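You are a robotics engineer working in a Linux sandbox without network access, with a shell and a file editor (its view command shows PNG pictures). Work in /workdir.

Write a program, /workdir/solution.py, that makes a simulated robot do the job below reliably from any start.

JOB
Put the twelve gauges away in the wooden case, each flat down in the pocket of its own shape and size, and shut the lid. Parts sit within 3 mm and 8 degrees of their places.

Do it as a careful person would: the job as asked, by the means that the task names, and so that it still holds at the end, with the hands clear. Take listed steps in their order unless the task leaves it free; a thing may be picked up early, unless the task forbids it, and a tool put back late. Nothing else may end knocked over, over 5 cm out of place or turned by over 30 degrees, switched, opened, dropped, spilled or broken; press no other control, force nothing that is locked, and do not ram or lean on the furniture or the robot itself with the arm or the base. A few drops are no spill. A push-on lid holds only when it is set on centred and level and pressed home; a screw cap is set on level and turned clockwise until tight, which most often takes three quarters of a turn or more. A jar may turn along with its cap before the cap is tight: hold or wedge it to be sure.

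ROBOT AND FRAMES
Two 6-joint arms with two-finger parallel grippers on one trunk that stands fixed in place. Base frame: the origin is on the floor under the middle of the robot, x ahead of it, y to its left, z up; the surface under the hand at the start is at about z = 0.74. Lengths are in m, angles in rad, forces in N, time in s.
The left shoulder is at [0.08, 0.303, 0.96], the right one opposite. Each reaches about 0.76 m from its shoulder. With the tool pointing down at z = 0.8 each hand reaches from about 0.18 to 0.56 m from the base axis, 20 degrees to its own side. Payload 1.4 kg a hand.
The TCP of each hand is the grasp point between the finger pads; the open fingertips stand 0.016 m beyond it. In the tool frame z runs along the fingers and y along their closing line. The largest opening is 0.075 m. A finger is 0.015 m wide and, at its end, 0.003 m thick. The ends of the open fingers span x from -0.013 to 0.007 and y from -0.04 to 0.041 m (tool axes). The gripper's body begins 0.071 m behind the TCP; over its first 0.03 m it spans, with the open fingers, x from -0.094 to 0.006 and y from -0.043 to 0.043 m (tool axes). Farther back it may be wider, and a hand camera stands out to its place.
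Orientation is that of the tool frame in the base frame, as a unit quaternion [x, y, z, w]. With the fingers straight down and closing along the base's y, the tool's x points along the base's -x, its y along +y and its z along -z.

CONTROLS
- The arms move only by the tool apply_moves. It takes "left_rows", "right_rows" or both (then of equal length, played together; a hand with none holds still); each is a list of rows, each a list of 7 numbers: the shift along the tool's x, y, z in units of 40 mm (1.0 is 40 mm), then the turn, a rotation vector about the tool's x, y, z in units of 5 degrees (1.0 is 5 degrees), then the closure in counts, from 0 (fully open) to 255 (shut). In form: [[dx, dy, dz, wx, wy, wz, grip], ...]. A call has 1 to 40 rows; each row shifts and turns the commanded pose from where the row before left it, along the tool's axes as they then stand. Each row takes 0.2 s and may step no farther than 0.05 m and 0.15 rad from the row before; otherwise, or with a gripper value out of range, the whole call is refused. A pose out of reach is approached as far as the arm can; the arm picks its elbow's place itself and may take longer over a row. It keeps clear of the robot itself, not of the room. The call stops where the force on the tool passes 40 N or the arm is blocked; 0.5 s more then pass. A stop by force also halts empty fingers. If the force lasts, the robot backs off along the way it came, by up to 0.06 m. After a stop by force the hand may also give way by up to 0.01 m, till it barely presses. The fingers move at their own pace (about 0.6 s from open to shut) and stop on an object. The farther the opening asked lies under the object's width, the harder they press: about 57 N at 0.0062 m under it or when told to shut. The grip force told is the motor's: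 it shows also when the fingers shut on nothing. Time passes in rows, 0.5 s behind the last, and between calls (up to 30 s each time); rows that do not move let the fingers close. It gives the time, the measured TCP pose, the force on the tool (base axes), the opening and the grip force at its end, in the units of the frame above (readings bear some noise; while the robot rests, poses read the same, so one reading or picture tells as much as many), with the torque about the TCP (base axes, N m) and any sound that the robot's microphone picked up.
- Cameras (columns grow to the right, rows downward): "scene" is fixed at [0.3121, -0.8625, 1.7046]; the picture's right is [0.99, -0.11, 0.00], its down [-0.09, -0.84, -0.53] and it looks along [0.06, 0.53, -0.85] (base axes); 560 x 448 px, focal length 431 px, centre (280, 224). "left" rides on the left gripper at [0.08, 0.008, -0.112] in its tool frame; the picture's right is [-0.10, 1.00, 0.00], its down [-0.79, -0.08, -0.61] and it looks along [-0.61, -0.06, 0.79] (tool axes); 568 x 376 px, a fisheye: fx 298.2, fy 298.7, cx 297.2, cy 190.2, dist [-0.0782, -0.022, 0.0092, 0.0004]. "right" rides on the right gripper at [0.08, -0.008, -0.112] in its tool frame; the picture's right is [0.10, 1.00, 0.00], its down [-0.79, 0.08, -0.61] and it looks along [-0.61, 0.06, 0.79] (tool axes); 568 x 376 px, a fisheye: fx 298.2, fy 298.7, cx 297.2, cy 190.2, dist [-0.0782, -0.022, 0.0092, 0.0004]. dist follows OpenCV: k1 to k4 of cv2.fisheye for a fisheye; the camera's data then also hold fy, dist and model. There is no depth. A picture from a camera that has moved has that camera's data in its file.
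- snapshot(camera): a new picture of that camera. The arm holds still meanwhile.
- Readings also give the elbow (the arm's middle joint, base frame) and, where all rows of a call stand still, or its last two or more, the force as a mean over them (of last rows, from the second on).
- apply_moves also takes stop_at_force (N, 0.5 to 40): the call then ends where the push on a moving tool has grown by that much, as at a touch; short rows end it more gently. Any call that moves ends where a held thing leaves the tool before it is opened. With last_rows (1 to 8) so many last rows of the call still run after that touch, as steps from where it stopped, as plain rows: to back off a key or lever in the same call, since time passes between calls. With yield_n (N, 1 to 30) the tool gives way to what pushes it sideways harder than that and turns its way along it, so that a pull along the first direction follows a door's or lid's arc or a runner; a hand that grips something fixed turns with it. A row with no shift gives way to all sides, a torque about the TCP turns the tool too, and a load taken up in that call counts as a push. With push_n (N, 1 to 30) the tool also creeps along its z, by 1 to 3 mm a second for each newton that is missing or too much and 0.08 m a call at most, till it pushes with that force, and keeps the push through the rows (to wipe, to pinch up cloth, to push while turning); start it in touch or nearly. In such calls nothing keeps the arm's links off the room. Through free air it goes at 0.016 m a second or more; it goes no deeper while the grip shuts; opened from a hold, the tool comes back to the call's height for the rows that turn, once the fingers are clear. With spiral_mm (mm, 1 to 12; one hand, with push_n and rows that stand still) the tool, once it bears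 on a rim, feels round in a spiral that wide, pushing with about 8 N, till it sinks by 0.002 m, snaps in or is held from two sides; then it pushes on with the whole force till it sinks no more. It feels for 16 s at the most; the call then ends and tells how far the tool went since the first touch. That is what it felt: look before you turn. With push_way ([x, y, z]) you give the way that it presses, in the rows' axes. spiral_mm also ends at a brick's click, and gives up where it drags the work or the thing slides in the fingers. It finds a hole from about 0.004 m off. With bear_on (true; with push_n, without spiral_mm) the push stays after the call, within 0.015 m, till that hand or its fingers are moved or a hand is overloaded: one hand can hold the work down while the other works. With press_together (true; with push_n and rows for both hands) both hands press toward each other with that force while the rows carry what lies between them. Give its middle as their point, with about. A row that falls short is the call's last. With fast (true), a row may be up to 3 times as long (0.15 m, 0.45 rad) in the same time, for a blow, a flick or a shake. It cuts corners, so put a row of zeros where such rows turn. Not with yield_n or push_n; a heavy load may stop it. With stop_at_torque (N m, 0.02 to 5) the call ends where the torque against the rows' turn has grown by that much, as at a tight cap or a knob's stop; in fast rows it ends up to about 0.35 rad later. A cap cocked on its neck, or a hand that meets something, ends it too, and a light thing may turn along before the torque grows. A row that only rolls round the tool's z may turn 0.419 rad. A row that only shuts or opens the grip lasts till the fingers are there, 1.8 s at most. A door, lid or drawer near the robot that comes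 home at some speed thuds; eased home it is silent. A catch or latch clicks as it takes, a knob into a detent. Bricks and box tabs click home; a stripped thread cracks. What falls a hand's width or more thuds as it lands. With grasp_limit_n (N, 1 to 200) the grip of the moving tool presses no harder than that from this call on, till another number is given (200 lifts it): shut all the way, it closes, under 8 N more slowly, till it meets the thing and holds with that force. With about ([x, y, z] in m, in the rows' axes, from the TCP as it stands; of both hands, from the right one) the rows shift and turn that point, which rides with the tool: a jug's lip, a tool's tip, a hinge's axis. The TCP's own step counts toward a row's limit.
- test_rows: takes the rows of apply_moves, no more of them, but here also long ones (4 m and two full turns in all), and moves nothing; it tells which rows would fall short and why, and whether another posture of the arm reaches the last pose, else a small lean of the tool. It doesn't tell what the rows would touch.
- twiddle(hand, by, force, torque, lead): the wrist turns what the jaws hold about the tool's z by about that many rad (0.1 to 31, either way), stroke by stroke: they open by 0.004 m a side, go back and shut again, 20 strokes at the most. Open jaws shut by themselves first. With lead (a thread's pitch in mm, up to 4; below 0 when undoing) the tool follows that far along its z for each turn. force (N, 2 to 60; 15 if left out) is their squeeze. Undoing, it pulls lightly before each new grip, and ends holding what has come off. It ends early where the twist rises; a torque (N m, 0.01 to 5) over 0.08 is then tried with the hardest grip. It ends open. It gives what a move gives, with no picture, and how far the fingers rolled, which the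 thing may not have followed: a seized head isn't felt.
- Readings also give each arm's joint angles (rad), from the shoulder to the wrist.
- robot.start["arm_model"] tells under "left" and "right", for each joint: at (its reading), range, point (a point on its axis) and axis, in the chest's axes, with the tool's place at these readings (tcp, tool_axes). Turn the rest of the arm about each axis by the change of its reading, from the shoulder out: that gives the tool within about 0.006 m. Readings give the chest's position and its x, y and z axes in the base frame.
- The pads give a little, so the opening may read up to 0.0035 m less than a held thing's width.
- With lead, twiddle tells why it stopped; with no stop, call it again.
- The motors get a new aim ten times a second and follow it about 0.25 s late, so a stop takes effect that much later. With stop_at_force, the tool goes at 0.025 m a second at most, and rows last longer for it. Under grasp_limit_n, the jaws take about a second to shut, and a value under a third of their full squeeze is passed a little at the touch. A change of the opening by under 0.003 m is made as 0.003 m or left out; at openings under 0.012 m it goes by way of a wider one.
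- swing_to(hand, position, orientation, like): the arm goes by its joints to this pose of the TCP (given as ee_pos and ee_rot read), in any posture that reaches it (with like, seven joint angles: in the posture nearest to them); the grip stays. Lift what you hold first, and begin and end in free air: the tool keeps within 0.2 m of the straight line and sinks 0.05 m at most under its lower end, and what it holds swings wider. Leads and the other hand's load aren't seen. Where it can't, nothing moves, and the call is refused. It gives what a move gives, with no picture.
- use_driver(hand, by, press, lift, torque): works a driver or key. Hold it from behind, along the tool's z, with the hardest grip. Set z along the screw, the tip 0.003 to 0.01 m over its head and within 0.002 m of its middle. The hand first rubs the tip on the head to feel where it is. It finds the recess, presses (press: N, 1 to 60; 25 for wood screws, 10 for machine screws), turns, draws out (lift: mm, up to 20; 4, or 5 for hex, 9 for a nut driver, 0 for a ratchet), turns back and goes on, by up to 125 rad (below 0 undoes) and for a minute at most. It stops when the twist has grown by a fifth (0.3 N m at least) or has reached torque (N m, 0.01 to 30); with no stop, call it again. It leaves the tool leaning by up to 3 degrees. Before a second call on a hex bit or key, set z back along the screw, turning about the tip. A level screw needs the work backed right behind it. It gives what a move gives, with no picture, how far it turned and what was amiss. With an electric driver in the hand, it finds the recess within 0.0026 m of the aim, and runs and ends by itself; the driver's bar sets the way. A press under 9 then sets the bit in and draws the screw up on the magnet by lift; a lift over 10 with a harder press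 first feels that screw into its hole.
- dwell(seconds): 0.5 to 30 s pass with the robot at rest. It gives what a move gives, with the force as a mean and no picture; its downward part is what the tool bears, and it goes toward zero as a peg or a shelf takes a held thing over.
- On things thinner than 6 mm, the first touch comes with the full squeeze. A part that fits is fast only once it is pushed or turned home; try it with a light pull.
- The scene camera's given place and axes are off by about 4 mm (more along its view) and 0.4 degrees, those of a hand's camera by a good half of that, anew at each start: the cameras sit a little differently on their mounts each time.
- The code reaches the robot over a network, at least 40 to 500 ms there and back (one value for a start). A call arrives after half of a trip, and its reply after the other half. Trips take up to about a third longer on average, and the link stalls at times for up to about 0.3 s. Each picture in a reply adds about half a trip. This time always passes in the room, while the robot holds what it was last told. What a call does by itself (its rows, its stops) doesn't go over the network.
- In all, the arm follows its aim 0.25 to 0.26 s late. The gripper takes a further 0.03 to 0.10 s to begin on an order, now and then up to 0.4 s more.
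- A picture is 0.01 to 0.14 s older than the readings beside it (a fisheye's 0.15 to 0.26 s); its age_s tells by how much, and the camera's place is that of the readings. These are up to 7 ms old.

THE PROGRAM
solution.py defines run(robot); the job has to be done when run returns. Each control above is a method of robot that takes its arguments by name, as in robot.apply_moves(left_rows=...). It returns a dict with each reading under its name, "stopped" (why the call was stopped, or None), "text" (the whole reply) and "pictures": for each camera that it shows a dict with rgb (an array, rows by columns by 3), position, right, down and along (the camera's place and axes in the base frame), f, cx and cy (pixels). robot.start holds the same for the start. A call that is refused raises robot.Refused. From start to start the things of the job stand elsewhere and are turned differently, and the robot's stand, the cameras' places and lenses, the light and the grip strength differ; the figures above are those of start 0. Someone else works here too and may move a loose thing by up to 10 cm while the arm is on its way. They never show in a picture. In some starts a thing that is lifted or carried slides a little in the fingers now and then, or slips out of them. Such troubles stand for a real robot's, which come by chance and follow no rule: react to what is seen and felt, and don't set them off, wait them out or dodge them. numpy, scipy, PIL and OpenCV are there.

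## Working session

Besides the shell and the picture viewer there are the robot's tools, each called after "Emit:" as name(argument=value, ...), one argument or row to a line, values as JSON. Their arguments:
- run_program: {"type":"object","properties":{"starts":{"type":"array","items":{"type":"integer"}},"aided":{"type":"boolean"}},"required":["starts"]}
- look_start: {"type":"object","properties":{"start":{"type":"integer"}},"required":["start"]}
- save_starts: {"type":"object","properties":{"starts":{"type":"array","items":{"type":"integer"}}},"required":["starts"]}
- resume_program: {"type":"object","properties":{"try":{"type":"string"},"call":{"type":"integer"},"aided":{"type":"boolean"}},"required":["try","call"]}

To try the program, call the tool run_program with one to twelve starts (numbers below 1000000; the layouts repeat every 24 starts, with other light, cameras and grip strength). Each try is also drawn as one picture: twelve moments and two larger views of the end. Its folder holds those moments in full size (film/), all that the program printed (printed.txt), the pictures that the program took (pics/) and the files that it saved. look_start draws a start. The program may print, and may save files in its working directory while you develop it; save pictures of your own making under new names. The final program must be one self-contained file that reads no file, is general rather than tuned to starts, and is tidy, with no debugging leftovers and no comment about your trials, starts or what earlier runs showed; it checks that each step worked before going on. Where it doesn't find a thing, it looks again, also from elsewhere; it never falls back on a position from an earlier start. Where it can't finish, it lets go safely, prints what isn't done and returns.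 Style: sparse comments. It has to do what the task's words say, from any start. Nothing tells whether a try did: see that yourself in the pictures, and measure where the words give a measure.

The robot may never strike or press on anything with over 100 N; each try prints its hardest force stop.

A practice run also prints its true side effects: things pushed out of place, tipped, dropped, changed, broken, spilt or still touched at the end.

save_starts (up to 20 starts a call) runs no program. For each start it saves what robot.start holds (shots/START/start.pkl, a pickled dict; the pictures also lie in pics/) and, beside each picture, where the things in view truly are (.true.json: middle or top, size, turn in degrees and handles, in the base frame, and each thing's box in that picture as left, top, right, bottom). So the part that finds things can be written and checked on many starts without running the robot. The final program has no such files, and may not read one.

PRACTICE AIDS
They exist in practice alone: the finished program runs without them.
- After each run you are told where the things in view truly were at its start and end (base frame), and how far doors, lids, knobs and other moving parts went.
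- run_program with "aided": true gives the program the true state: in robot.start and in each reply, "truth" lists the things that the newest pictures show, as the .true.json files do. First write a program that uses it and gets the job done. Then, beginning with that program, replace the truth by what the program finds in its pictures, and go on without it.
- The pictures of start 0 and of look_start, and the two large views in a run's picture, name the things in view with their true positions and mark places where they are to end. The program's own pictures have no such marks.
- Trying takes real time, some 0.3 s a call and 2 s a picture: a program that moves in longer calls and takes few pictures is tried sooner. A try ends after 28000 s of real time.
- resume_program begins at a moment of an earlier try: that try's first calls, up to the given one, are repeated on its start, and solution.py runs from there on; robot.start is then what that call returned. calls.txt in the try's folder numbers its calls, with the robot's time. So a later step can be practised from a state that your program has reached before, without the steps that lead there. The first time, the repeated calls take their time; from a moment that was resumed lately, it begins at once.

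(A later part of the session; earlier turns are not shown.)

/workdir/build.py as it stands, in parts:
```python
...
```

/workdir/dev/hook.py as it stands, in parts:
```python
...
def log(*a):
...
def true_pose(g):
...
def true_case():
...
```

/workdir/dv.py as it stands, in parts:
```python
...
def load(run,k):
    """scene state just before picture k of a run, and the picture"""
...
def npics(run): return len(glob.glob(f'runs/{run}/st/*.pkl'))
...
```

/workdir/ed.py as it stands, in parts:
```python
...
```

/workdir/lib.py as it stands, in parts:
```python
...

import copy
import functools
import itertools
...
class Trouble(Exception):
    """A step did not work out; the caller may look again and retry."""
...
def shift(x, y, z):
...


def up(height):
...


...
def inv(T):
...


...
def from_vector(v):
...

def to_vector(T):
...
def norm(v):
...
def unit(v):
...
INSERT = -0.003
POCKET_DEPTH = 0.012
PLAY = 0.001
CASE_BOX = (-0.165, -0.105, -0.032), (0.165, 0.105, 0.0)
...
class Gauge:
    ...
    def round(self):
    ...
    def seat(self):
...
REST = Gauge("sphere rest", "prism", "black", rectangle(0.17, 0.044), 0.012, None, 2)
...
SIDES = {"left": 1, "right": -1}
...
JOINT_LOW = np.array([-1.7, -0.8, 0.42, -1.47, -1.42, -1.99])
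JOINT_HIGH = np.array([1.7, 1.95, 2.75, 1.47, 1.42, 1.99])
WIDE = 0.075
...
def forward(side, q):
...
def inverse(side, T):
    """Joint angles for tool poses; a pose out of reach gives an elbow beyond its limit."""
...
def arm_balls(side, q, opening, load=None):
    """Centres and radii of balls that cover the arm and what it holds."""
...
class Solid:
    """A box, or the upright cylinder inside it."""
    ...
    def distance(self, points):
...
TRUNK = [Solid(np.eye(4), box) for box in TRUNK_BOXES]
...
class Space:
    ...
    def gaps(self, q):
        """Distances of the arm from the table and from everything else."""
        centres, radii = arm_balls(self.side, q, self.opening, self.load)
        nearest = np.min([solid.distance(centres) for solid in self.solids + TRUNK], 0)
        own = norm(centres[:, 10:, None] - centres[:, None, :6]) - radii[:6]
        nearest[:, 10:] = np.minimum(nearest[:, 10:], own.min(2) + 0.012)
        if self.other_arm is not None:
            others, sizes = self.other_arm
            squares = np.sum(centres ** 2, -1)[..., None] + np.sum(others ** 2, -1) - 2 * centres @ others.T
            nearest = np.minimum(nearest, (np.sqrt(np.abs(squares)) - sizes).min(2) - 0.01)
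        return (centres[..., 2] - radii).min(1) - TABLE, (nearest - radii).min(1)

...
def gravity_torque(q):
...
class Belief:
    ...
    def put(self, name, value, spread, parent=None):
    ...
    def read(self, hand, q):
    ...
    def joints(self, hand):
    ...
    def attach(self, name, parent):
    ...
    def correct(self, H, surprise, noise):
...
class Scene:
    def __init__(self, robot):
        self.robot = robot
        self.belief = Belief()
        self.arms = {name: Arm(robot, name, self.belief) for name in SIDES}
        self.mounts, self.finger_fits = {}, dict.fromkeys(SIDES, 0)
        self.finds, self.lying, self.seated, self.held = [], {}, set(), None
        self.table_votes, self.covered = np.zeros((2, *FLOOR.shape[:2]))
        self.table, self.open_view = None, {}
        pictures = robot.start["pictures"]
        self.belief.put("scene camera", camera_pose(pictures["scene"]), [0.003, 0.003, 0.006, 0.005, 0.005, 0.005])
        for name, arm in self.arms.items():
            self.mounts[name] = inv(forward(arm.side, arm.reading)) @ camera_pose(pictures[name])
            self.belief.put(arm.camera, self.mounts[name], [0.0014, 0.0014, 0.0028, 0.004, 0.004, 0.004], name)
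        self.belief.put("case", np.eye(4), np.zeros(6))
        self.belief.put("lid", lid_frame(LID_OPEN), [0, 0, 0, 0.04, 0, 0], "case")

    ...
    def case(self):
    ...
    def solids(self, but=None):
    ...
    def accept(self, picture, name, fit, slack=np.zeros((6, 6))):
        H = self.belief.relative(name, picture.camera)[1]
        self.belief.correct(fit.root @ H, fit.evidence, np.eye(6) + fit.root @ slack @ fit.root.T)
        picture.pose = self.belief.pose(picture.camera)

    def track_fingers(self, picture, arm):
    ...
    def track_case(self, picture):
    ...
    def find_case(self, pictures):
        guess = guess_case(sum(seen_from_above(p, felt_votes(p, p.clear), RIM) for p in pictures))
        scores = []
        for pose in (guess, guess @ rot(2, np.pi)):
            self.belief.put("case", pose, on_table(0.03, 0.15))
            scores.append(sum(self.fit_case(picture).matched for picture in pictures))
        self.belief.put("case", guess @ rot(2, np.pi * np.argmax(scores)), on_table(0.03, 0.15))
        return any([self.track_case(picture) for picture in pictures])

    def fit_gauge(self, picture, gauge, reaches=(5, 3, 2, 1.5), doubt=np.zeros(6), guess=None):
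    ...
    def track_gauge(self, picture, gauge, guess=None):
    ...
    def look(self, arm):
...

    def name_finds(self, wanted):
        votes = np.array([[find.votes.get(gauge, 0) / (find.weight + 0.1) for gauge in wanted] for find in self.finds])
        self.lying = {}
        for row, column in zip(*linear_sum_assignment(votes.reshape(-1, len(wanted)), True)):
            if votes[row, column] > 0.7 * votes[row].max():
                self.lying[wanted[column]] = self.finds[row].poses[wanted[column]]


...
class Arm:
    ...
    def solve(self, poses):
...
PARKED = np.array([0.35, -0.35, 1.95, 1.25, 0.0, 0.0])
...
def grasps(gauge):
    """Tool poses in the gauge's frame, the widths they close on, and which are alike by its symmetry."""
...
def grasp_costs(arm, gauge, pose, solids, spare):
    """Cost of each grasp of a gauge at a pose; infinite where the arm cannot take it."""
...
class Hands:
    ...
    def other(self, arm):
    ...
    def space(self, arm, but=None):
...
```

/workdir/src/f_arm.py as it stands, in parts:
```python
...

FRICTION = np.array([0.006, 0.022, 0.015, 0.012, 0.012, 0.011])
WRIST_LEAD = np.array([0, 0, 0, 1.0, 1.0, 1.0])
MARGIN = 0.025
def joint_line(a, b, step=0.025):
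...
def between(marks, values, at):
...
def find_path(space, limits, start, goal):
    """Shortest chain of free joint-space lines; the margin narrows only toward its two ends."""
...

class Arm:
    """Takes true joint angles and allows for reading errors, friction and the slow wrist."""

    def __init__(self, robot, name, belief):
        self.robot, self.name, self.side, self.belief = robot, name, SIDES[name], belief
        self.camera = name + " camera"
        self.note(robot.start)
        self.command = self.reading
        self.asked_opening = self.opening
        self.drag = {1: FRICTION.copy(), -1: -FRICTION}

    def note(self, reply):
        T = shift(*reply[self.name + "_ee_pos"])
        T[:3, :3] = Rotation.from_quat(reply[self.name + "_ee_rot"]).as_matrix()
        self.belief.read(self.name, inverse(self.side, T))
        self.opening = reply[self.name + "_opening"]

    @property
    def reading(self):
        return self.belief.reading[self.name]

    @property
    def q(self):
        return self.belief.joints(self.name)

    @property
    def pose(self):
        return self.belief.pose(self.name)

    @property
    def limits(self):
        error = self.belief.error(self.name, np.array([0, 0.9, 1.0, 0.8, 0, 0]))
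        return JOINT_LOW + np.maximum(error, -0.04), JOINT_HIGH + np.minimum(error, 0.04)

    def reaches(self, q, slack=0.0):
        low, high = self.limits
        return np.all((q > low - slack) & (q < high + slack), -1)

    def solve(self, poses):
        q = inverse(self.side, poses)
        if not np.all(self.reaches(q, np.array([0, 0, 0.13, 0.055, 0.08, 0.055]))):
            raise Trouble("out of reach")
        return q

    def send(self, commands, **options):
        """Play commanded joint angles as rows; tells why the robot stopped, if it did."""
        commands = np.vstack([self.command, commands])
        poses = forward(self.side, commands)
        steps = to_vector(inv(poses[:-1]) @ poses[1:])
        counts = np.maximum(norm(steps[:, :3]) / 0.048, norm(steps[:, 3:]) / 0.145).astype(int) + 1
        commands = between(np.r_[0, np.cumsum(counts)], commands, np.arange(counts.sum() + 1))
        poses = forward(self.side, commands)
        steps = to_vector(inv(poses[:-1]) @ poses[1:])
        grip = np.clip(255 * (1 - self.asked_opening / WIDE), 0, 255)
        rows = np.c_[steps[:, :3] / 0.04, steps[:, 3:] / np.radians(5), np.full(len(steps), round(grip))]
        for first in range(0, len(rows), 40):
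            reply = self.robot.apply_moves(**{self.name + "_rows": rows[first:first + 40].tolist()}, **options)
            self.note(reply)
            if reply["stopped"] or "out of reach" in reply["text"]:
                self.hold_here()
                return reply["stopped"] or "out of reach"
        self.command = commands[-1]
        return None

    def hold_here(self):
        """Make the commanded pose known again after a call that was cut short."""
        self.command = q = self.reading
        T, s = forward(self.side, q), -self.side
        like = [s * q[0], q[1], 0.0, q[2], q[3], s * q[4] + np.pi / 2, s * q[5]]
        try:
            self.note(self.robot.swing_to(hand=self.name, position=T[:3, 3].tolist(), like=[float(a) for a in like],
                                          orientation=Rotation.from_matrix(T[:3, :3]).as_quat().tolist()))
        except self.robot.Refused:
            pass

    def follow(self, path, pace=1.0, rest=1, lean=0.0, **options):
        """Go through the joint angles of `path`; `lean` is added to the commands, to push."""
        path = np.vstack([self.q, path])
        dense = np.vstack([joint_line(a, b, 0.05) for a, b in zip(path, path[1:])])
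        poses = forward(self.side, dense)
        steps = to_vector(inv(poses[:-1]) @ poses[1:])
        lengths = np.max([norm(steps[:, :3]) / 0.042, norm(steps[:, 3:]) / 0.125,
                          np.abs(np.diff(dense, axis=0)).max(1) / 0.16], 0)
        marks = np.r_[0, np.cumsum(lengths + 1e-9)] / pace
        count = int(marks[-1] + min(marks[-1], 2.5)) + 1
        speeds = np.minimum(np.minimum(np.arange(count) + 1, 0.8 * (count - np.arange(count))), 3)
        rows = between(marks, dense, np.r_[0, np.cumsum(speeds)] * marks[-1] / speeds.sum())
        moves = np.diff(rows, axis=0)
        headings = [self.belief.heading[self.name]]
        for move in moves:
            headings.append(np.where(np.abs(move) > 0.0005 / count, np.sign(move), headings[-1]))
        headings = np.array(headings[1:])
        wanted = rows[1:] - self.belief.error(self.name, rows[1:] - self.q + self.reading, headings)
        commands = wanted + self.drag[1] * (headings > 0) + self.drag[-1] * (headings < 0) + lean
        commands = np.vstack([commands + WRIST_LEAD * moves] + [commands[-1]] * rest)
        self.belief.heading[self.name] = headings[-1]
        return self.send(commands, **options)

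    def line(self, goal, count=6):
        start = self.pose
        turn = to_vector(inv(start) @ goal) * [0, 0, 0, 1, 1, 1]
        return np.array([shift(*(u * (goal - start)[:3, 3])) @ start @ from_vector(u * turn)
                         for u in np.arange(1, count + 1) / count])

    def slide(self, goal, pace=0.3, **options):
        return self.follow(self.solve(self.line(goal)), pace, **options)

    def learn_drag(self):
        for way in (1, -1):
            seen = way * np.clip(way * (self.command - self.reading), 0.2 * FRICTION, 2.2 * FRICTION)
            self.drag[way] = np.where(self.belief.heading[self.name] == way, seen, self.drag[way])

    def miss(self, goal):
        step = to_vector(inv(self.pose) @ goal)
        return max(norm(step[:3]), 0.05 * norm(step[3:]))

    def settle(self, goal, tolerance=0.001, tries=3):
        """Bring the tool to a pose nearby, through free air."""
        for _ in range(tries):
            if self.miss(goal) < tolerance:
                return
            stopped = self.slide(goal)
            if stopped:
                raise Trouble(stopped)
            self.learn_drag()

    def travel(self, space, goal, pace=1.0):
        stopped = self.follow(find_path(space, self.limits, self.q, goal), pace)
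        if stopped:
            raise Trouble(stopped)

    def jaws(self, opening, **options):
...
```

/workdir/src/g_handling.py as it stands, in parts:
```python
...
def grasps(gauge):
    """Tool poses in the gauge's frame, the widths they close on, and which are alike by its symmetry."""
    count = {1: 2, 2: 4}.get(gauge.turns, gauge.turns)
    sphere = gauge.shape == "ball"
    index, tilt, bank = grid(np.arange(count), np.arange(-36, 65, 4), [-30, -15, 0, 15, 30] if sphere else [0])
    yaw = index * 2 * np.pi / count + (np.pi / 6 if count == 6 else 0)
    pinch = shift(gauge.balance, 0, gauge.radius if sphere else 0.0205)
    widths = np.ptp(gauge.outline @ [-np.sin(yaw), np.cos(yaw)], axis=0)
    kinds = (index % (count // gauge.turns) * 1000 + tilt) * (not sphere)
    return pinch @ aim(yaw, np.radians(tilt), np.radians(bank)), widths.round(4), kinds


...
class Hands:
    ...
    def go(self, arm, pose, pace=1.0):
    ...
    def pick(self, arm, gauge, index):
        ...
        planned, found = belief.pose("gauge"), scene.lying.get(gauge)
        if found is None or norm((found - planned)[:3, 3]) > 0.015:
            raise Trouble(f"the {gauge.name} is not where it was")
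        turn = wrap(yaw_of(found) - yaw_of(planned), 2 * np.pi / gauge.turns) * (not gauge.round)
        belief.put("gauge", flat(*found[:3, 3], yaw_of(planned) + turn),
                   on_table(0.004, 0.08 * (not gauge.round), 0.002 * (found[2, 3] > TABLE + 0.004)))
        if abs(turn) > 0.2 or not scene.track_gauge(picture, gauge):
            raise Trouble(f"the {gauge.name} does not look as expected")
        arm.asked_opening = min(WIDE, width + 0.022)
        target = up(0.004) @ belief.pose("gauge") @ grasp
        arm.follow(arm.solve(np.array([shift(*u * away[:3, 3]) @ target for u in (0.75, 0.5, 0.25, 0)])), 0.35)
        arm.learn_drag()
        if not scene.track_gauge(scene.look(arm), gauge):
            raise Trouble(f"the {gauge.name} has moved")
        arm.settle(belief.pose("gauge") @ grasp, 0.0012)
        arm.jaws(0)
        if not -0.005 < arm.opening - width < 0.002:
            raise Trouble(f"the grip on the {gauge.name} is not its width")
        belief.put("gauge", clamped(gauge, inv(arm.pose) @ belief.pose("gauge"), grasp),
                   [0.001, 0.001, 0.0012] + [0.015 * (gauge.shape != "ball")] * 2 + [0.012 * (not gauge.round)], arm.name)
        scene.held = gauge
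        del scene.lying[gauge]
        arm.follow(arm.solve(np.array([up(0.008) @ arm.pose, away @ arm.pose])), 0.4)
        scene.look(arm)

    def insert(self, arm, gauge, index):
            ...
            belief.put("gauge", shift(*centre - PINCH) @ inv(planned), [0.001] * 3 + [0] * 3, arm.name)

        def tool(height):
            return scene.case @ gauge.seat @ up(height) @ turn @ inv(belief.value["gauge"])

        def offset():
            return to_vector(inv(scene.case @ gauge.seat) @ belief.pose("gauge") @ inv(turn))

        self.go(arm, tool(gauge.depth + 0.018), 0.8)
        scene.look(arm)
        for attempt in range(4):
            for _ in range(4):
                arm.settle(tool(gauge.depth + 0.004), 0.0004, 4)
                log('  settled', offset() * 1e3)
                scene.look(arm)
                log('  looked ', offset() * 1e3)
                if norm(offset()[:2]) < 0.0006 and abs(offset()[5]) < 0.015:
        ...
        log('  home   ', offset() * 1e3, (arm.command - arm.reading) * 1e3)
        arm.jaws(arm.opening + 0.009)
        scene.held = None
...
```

```bash
cd /workdir && cat > t21.py <<'E'
from dv import *
run='009_start7';S,p=load(run,npics(run));H=Hands(S);a=S.arms['right'];g=S.held;o=H.other(a)
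np.set_printoptions(precision=3)
print(o.q,PARKED,H.space(o).gaps(np.array([o.q,PARKED])),forward(1,PARKED)[:3,3])
sol=S.solids(g);low=[Solid(up(-.012)@S.case,CASE_BOX)]+sol[1:]
c2=grasp_costs(a,g,S.case@g.seat,low,.008);j=c2.argmin();T=up(.03)@S.case@g.seat@grasps(g)[0][j];q=a.solve(T);sp=H.space(a)
print(T[:3,3],sp.gaps(np.array([a.q,q])));sp.other_arm=None;print(sp.gaps(np.array([a.q,q])))
E
python3 t21.py
```

```text
[ 0.339 -0.376  1.969  1.248 -0.016  0.005] [ 0.35 -0.35  1.95  1.25  0.    0.  ] (array([0.261, 0.262]), array([0.026, 0.027])) [0.251 0.37  1.018]
[0.473 0.032 0.815] (array([0.036, 0.042]), array([0.018, 0.01 ]))
(array([0.036, 0.042]), array([0.018, 0.01 ]))
```

View /workdir/v/top0.png

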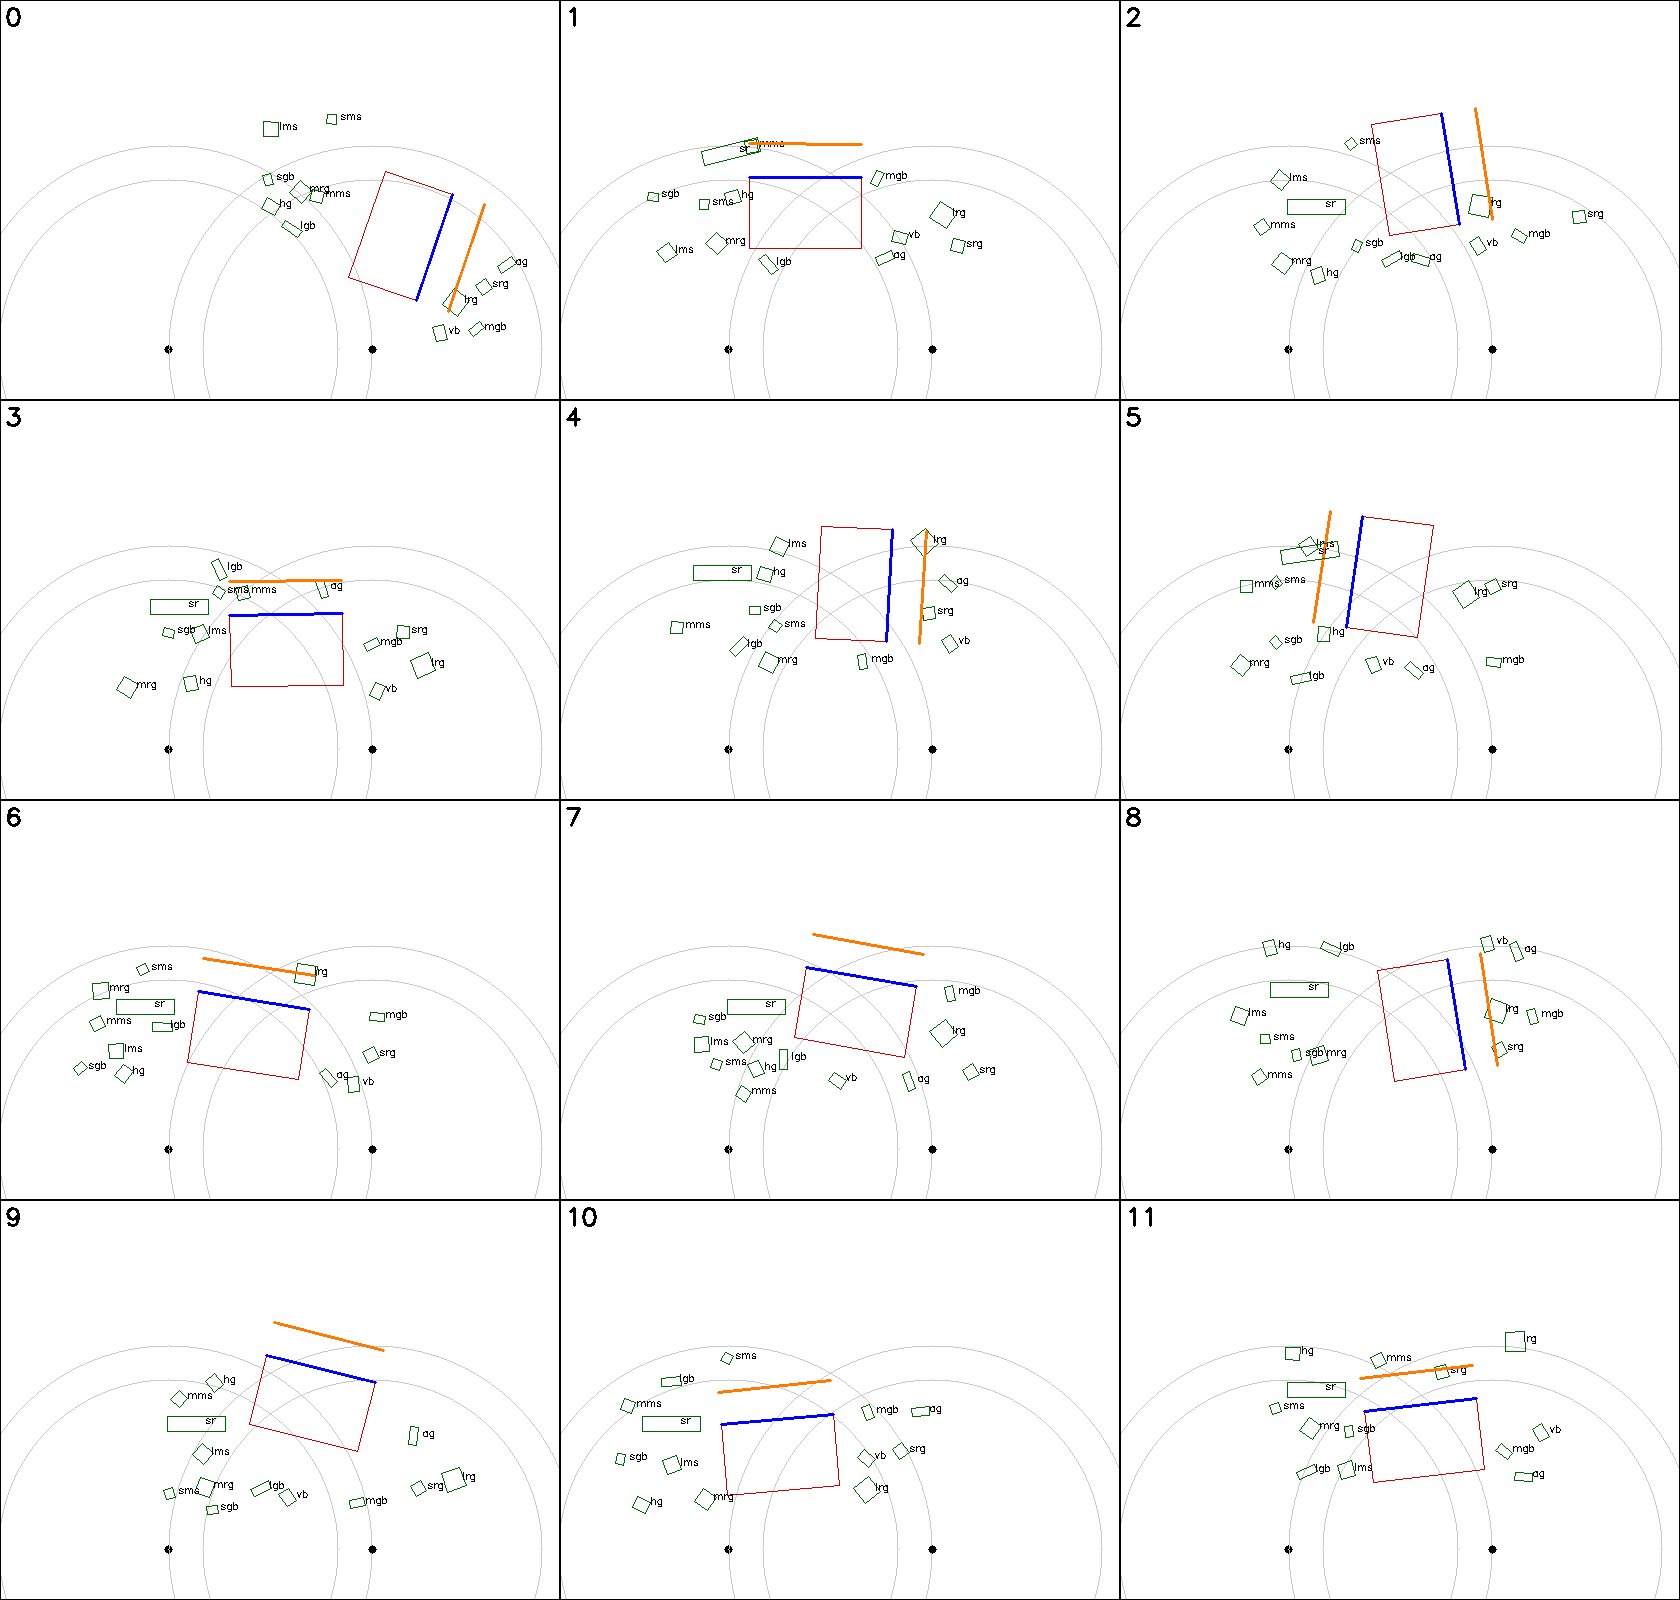

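View /workdir/v/top1.png

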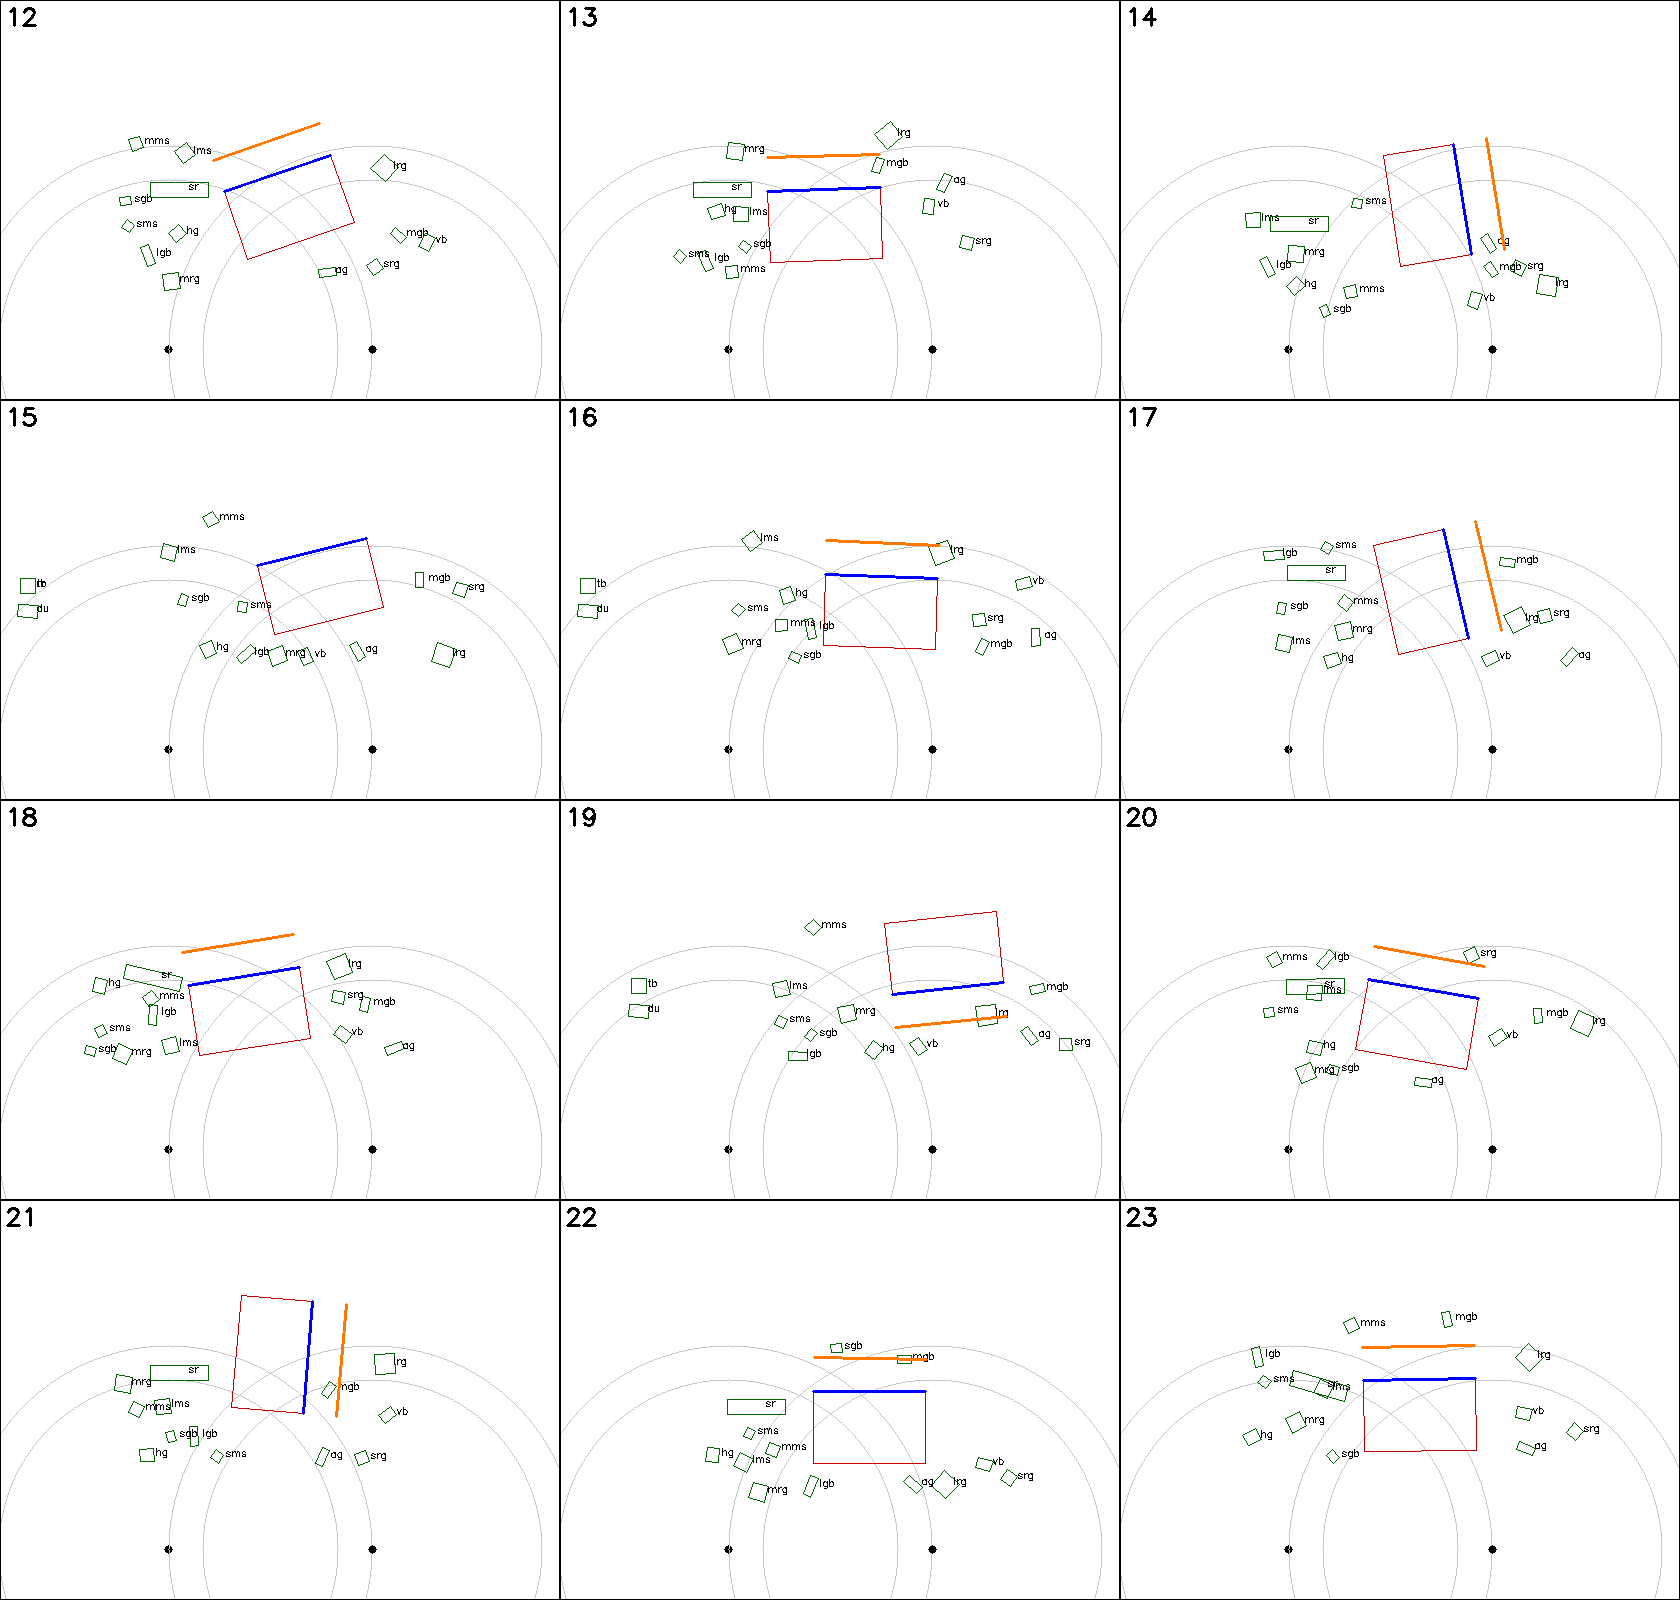

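```bash
cd /workdir && cat >> t21.py <<'E'
Q=np.linspace(inverse(-1,up(.1)@a.pose),inverse(-1,up(.1)@T),5);print(Q, a.limits)
c,r=arm_balls(-1,Q,sp.opening,sp.load)
for nm,ss in(('solids',sp.solids),('trunk',TRUNK)):
    D=np.array([s.distance(c)-r for s in ss]);print(nm,D.min((0,2)),D.min(0).argmin(1),D.min(2).argmin(0))
own=(norm(c[:,10:,None]-c[:,None,:6])-r[:6]).min(2)+.012-r[10:];print(own.min(1),sp.gaps(Q))
E
python3 t21.py
```

```text
[ 0.339 -0.376  1.969  1.248 -0.016  0.005] [ 0.35 -0.35  1.95  1.25  0.    0.  ] (array([0.261, 0.262]), array([0.026, 0.027])) [0.251 0.37  1.018]
[0.473 0.032 0.815] (array([0.036, 0.042]), array([0.018, 0.01 ]))
(array([0.036, 0.042]), array([0.018, 0.01 ]))
[[-0.091  0.489  1.534  1.202  0.008 -0.092]
 [ 0.101  0.665  1.211  1.277  0.01  -0.048]
 [ 0.292  0.841  0.887  1.351  0.013 -0.005]
 [ 0.484  1.017  0.564  1.425  0.015  0.039]
 [ 0.676  1.193  0.24   1.5    0.018  0.083]] (array([-1.72 , -0.795,  0.421, -1.427, -1.441, -1.959]), array([1.68 , 1.955, 2.751, 1.51 , 1.399, 2.021]))
solids [0.101 0.056 0.042 0.063 0.101] [ 8 40 40 40 45] [1 1 1 1 0]
trunk [0.022 0.018 0.015 0.01  0.014] [0 0 0 0 0] [3 3 3 3 3]
[0.11  0.102 0.095 0.088 0.079] (array([0.136, 0.143, 0.144, 0.14 , 0.133]), array([0.022, 0.018, 0.015, 0.01 , 0.014]))
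```

```bash
cd /workdir
python3 - <<'E'
import sys;sys.path.insert(0,'.')
from ed import *
rep("POCKET_DEPTH = 0.012","POCKET_DEPTH = 0.009")
rep("""        nearest = np.min([solid.distance(centres) for solid in self.solids + TRUNK], 0)
""","""        nearest = np.min([solid.distance(centres) for solid in self.solids], 0)
        nearest[:, 3:] = np.min([nearest[:, 3:]] + [solid.distance(centres[:, 3:]) for solid in TRUNK], 0)
""")
s=open('src/f_arm.py').read()
a=s.index("class Arm:")
s=s[:a]+'''class Arm:
    """Takes true joint angles and allows for reading errors, friction and the slow wrist."""

    def __init__(self, robot, name, belief):
        self.robot, self.name, self.side, self.belief = robot, name, SIDES[name], belief
        self.camera = name + " camera"
        self.note(robot.start)
        self.wanted, self.command = self.reading, None
        self.asked_opening = self.opening

    def note(self, reply):
        T = shift(*reply[self.name + "_ee_pos"])
        T[:3, :3] = Rotation.from_quat(reply[self.name + "_ee_rot"]).as_matrix()
        self.belief.read(self.name, inverse(self.side, T))
        self.opening = reply[self.name + "_opening"]

    @property
    def reading(self):
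        return self.belief.reading[self.name]

    @property
    def q(self):
        return self.belief.joints(self.name)

    @property
    def pose(self):
        return self.belief.pose(self.name)

    @property
    def aimed(self):
        """Where the last move should have ended, by what is known now."""
        return forward(self.side, self.q + self.wanted - self.reading)

    @property
    def limits(self):
        error = self.belief.error(self.name, np.array([0, 0.9, 1.0, 0.8, 0, 0]))
        return JOINT_LOW + np.maximum(error, -0.04), JOINT_HIGH + np.minimum(error, 0.04)

    def reaches(self, q, slack=0.0):
        low, high = self.limits
        return np.all((q > low - slack) & (q < high + slack), -1)

    def solve(self, poses):
        q = inverse(self.side, np.asarray(poses))
        if not np.all(self.reaches(q, np.array([0, 0, 0.13, 0.055, 0.08, 0.055]))):
            raise Trouble("out of reach")
        return q

    def send(self, commands, **options):
        """Play commanded joint angles as rows, which the robot takes in steps of 0.1 mm."""
        if self.command is None:
            self.hold_here()
        commands = np.vstack([inverse(self.side, self.command), commands])
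        poses = forward(self.side, commands)
        steps = to_vector(inv(poses[:-1]) @ poses[1:])
        counts = np.maximum(norm(steps[:, :3]) / 0.048, norm(steps[:, 3:]) / 0.144).astype(int) + 1
        rows, grip = [], round(np.clip(255 * (1 - self.asked_opening / WIDE), 0, 255))
        for pose in forward(self.side, between(np.r_[0, np.cumsum(counts)], commands, np.arange(counts.sum()) + 1)):
            step = np.round(to_vector(inv(self.command) @ pose) / ROW_GRAIN) * ROW_GRAIN
            self.command = self.command @ from_vector(step)
            rows.append([*(step / ROW_UNITS).tolist(), grip])
        for first in range(0, len(rows), 40):
            reply = self.robot.apply_moves(**{self.name + "_rows": rows[first:first + 40]}, **options)
            self.note(reply)
            if reply["stopped"] or "out of reach" in reply["text"]:
                self.hold_here()
                raise Trouble(reply["stopped"] or "out of reach")

    def hold_here(self):
        """Let the arm rest where it is, which also makes its commanded pose known."""
        self.wanted = q = self.reading
        self.command, s = forward(self.side, q), -self.side
        like = [s * q[0], q[1], 0.0, q[2], q[3], s * q[4] + np.pi / 2, s * q[5]]
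        with contextlib.suppress(self.robot.Refused):
            self.note(self.robot.swing_to(
                hand=self.name, position=self.command[:3, 3].tolist(), like=[float(angle) for angle in like],
                orientation=Rotation.from_matrix(self.command[:3, :3]).as_quat().tolist()))

    def commands(self, path, pace, rest=1):
        """Commands that take the arm along a path of joint angles, starting and ending gently."""
        dense = np.vstack([joint_line(a, b, 0.05) for a, b in zip(path, path[1:])])
        poses = forward(self.side, dense)
        steps = to_vector(inv(poses[:-1]) @ poses[1:])
        lengths = np.max([norm(steps[:, :3]) / 0.042, norm(steps[:, 3:]) / 0.125,
                          np.abs(np.diff(dense, axis=0)).max(1) / 0.16], 0)
        marks = np.r_[0, np.cumsum(np.maximum(lengths / max(pace, 0.25), norm(steps[:, :3]) / 0.042 / pace) + 1e-9)]
        count = int(marks[-1] + min(marks[-1], 2.5)) + 1
        speeds = np.minimum(np.minimum(np.arange(count) + 1, 0.8 * (count - np.arange(count))), 3)
        rows = between(marks, dense, np.r_[0, np.cumsum(speeds)] * marks[-1] / speeds.sum())
        moves = np.diff(rows, axis=0)
        headings = [self.belief.heading[self.name]]
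        for move in moves:
            headings.append(np.where(np.abs(move) > 0.0005 / count, np.sign(move), headings[-1]))
        headings = np.array(headings[1:])
        wanted = rows[1:] - self.belief.error(self.name, rows[1:] - self.q + self.reading, headings)
        commands = wanted + headings * (FRICTION + LOAD_FRICTION * np.abs(gravity_torque(wanted)))
        self.belief.heading[self.name], self.wanted = headings[-1], wanted[-1]
        return np.vstack([commands + WRIST_LEAD * moves] + [commands[-1]] * rest)

    def follow(self, path, pace=1.0):
        self.send(self.commands([self.q, *path], pace))

    def slide(self, goal, pace=0.3):
        start = self.pose
        turn = to_vector(inv(start) @ goal) * [0, 0, 0, 1, 1, 1]
        self.follow(self.solve([shift(*(u * (goal - start)[:3, 3])) @ start @ from_vector(u * turn)
                                for u in np.arange(1, 7) / 6]), pace)

    def approach(self, goal, away, beyond=0.0, pace=0.03):
        """Come to a pose with a run-up on every joint, so that friction acts alike each time."""
        offsets = np.r_[1, 0.003 / norm(away), 0, -beyond / 2 / norm(away), -beyond / norm(away)]
        q = self.solve(shift(*np.outer(away, offsets)) @ goal)
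        way = np.where(q[2] - q[1] < -1e-4, -1, 1)
        q[0] -= way * np.maximum(RUN_UP - way * (q[1] - q[0]), 0)
        lifted = self.solve(shift(*unit(away) * max(unit(away) @ (away + (goal - self.pose)[:3, 3]) - 0.006, 0)) @ self.pose)
        self.send(np.vstack([self.commands([self.q, lifted, q[0]], 0.25), self.commands(q, pace)]))

    def travel(self, space, goal, pace=1.0):
        self.follow(find_path(space, self.limits, self.q, goal), pace)

    def jaws(self, opening, **options):
        self.asked_opening = opening
        self.send([inverse(self.side, self.command)] * 2, **options)
'''
s=s.replace("FRICTION = np.array([0.006, 0.022, 0.015, 0.012, 0.012, 0.011])\n","""ROW_UNITS = np.repeat([0.04, np.radians(5)], 3)
ROW_GRAIN = np.repeat([0.0001, 0.001], 3)
FRICTION = np.array([0.0055, 0.012, 0.010, 0.010, 0.010, 0.009])
LOAD_FRICTION = np.array([0, 0.0013, 0.001, 0, 0, 0])
RUN_UP = np.array([0.01, 0.015, 0.015, 0.02, 0.022, 0.02])
""")
open('src/f_arm.py','w').write(s)
rep("import copy\n","import contextlib\nimport copy\n")
s=open('src/g_handling.py').read()
a=s.index("        arm.asked_opening = min(WIDE, width + 0.022)");b=s.index("        arm.jaws(0)")
s=s[:a]+'''        arm.asked_opening = min(WIDE, width + 0.022)
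        goal = belief.pose("gauge") @ grasp
        for attempt in range(3):
            arm.approach(goal, unit(away[:3, 3]) * (0.014 if attempt else 0.03), pace=0.07)
            if not scene.track_gauge(scene.look(arm), gauge):
                raise Trouble(f"the {gauge.name} has moved")
            miss = to_vector(inv(arm.pose) @ belief.pose("gauge") @ grasp)
            log('  pick miss', miss * 1e3)
            if np.all(np.abs(miss) < [0.0025, 0.0025, 0.0018, 0.03, 0.04, 0.04]):
                break
            goal = arm.aimed @ from_vector(miss)
'''+s[b:]
a=s.index("        self.go(arm, tool(gauge.depth + 0.018), 0.8)");b=s.index("        arm.jaws(arm.opening + 0.009)")
s=s[:a]+'''        self.go(arm, tool(gauge.depth + 0.022), 0.8)
        scene.look(arm)
        for rep in range(3 if gauge.shape != "ball" else 1):
            arm.approach(tool(gauge.depth + 0.005), np.array([0, 0, 0.012]))
            scene.look(arm)
            log('  rehearsal', offset() * 1e3)
            goal = arm.aimed @ inv(arm.pose) @ tool(gauge.depth)
            if rep == 1:
                arm.approach(shift(*0.0022 * unit(np.random.normal(0, 1, 2)), 0) @ goal, np.array([0, 0, 0.012]), 0.002)
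                log('  spiral from', offset() * 1e3)
                r = arm.robot.apply_moves(**{arm.name + "_rows": [[0] * 6 + [255]] * 3}, push_n=4, spiral_mm=5, push_way=(-arm.pose[2, :3]).tolist())
                arm.note(r)
                arm.hold_here()
                scene.look(arm)
                log('  SPIRAL', offset() * 1e3)
                continue
            for attempt in range(8):
                arm.approach(goal, np.array([0, 0, 0.012]), gauge.depth)
                scene.look(arm)
                log('  down', attempt, offset() * 1e3, 'true', to_vector(inv(true_case() @ gauge.seat) @ true_pose(gauge))[:3] * 1e3)
                if offset()[2] < gauge.depth - 0.004:
                    break
                miss = offset() * [1, 1, 0, 0, 0, 1]
                seat = scene.case @ gauge.seat
                goal = seat @ from_vector(-0.7 * miss) @ inv(seat) @ up(gauge.depth) @ arm.aimed
            log('  ATTEMPTS', attempt + 1)
'''+s[b:]
s=s.replace("gauge.radius if sphere else 0.0205","gauge.radius if sphere else 0.02")
s=s.replace("        del scene.lying[gauge]\n","        scene.forget(gauge)\n")
open('src/g_handling.py','w').write(s)
rep('''        self.belief.correct(fit.root @ H, fit.evidence, np.eye(6) + fit.root @ slack @ fit.root.T)
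        picture.pose = self.belief.pose(picture.camera)
''','''        room = self.belief.pose("room")
        self.belief.correct(fit.root @ H, fit.evidence, np.eye(6) + fit.root @ slack @ fit.root.T)
        picture.pose = self.belief.pose(picture.camera)
        drift = self.belief.pose("room") @ inv(room)
        for poses in [self.lying] + [find.poses for find in self.finds]:
            poses.update({gauge: drift @ pose for gauge, pose in poses.items()})
''')
rep('''        self.belief.put("case", np.eye(4), np.zeros(6))
''','''        for name in ("case", "room"):
            self.belief.put(name, np.eye(4), np.zeros(6))
''')
rep('''        return any([self.track_case(picture) for picture in pictures])
''','''        self.belief.put("room", np.eye(4), np.zeros(6), "case")
        self.belief.attach("room", None)
        return any([self.track_case(picture) for picture in pictures])
''')
rep('''    def name_finds(self, wanted):''','''    def forget(self, gauge):
        place = self.lying.pop(gauge)[:3, 3]
        self.finds = [find for find in self.finds if find.best is REST or norm(find.place - place) > 0.024]

    def name_finds(self, wanted):''')
E
sed -i 's/up(-.012)@S.case,CASE_BOX/up(-.003)@S.case,CASE_BOX/' dev/r1.py; python3 build.py dev/hook.py dev/r1.py
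```

```text
(no output)
```

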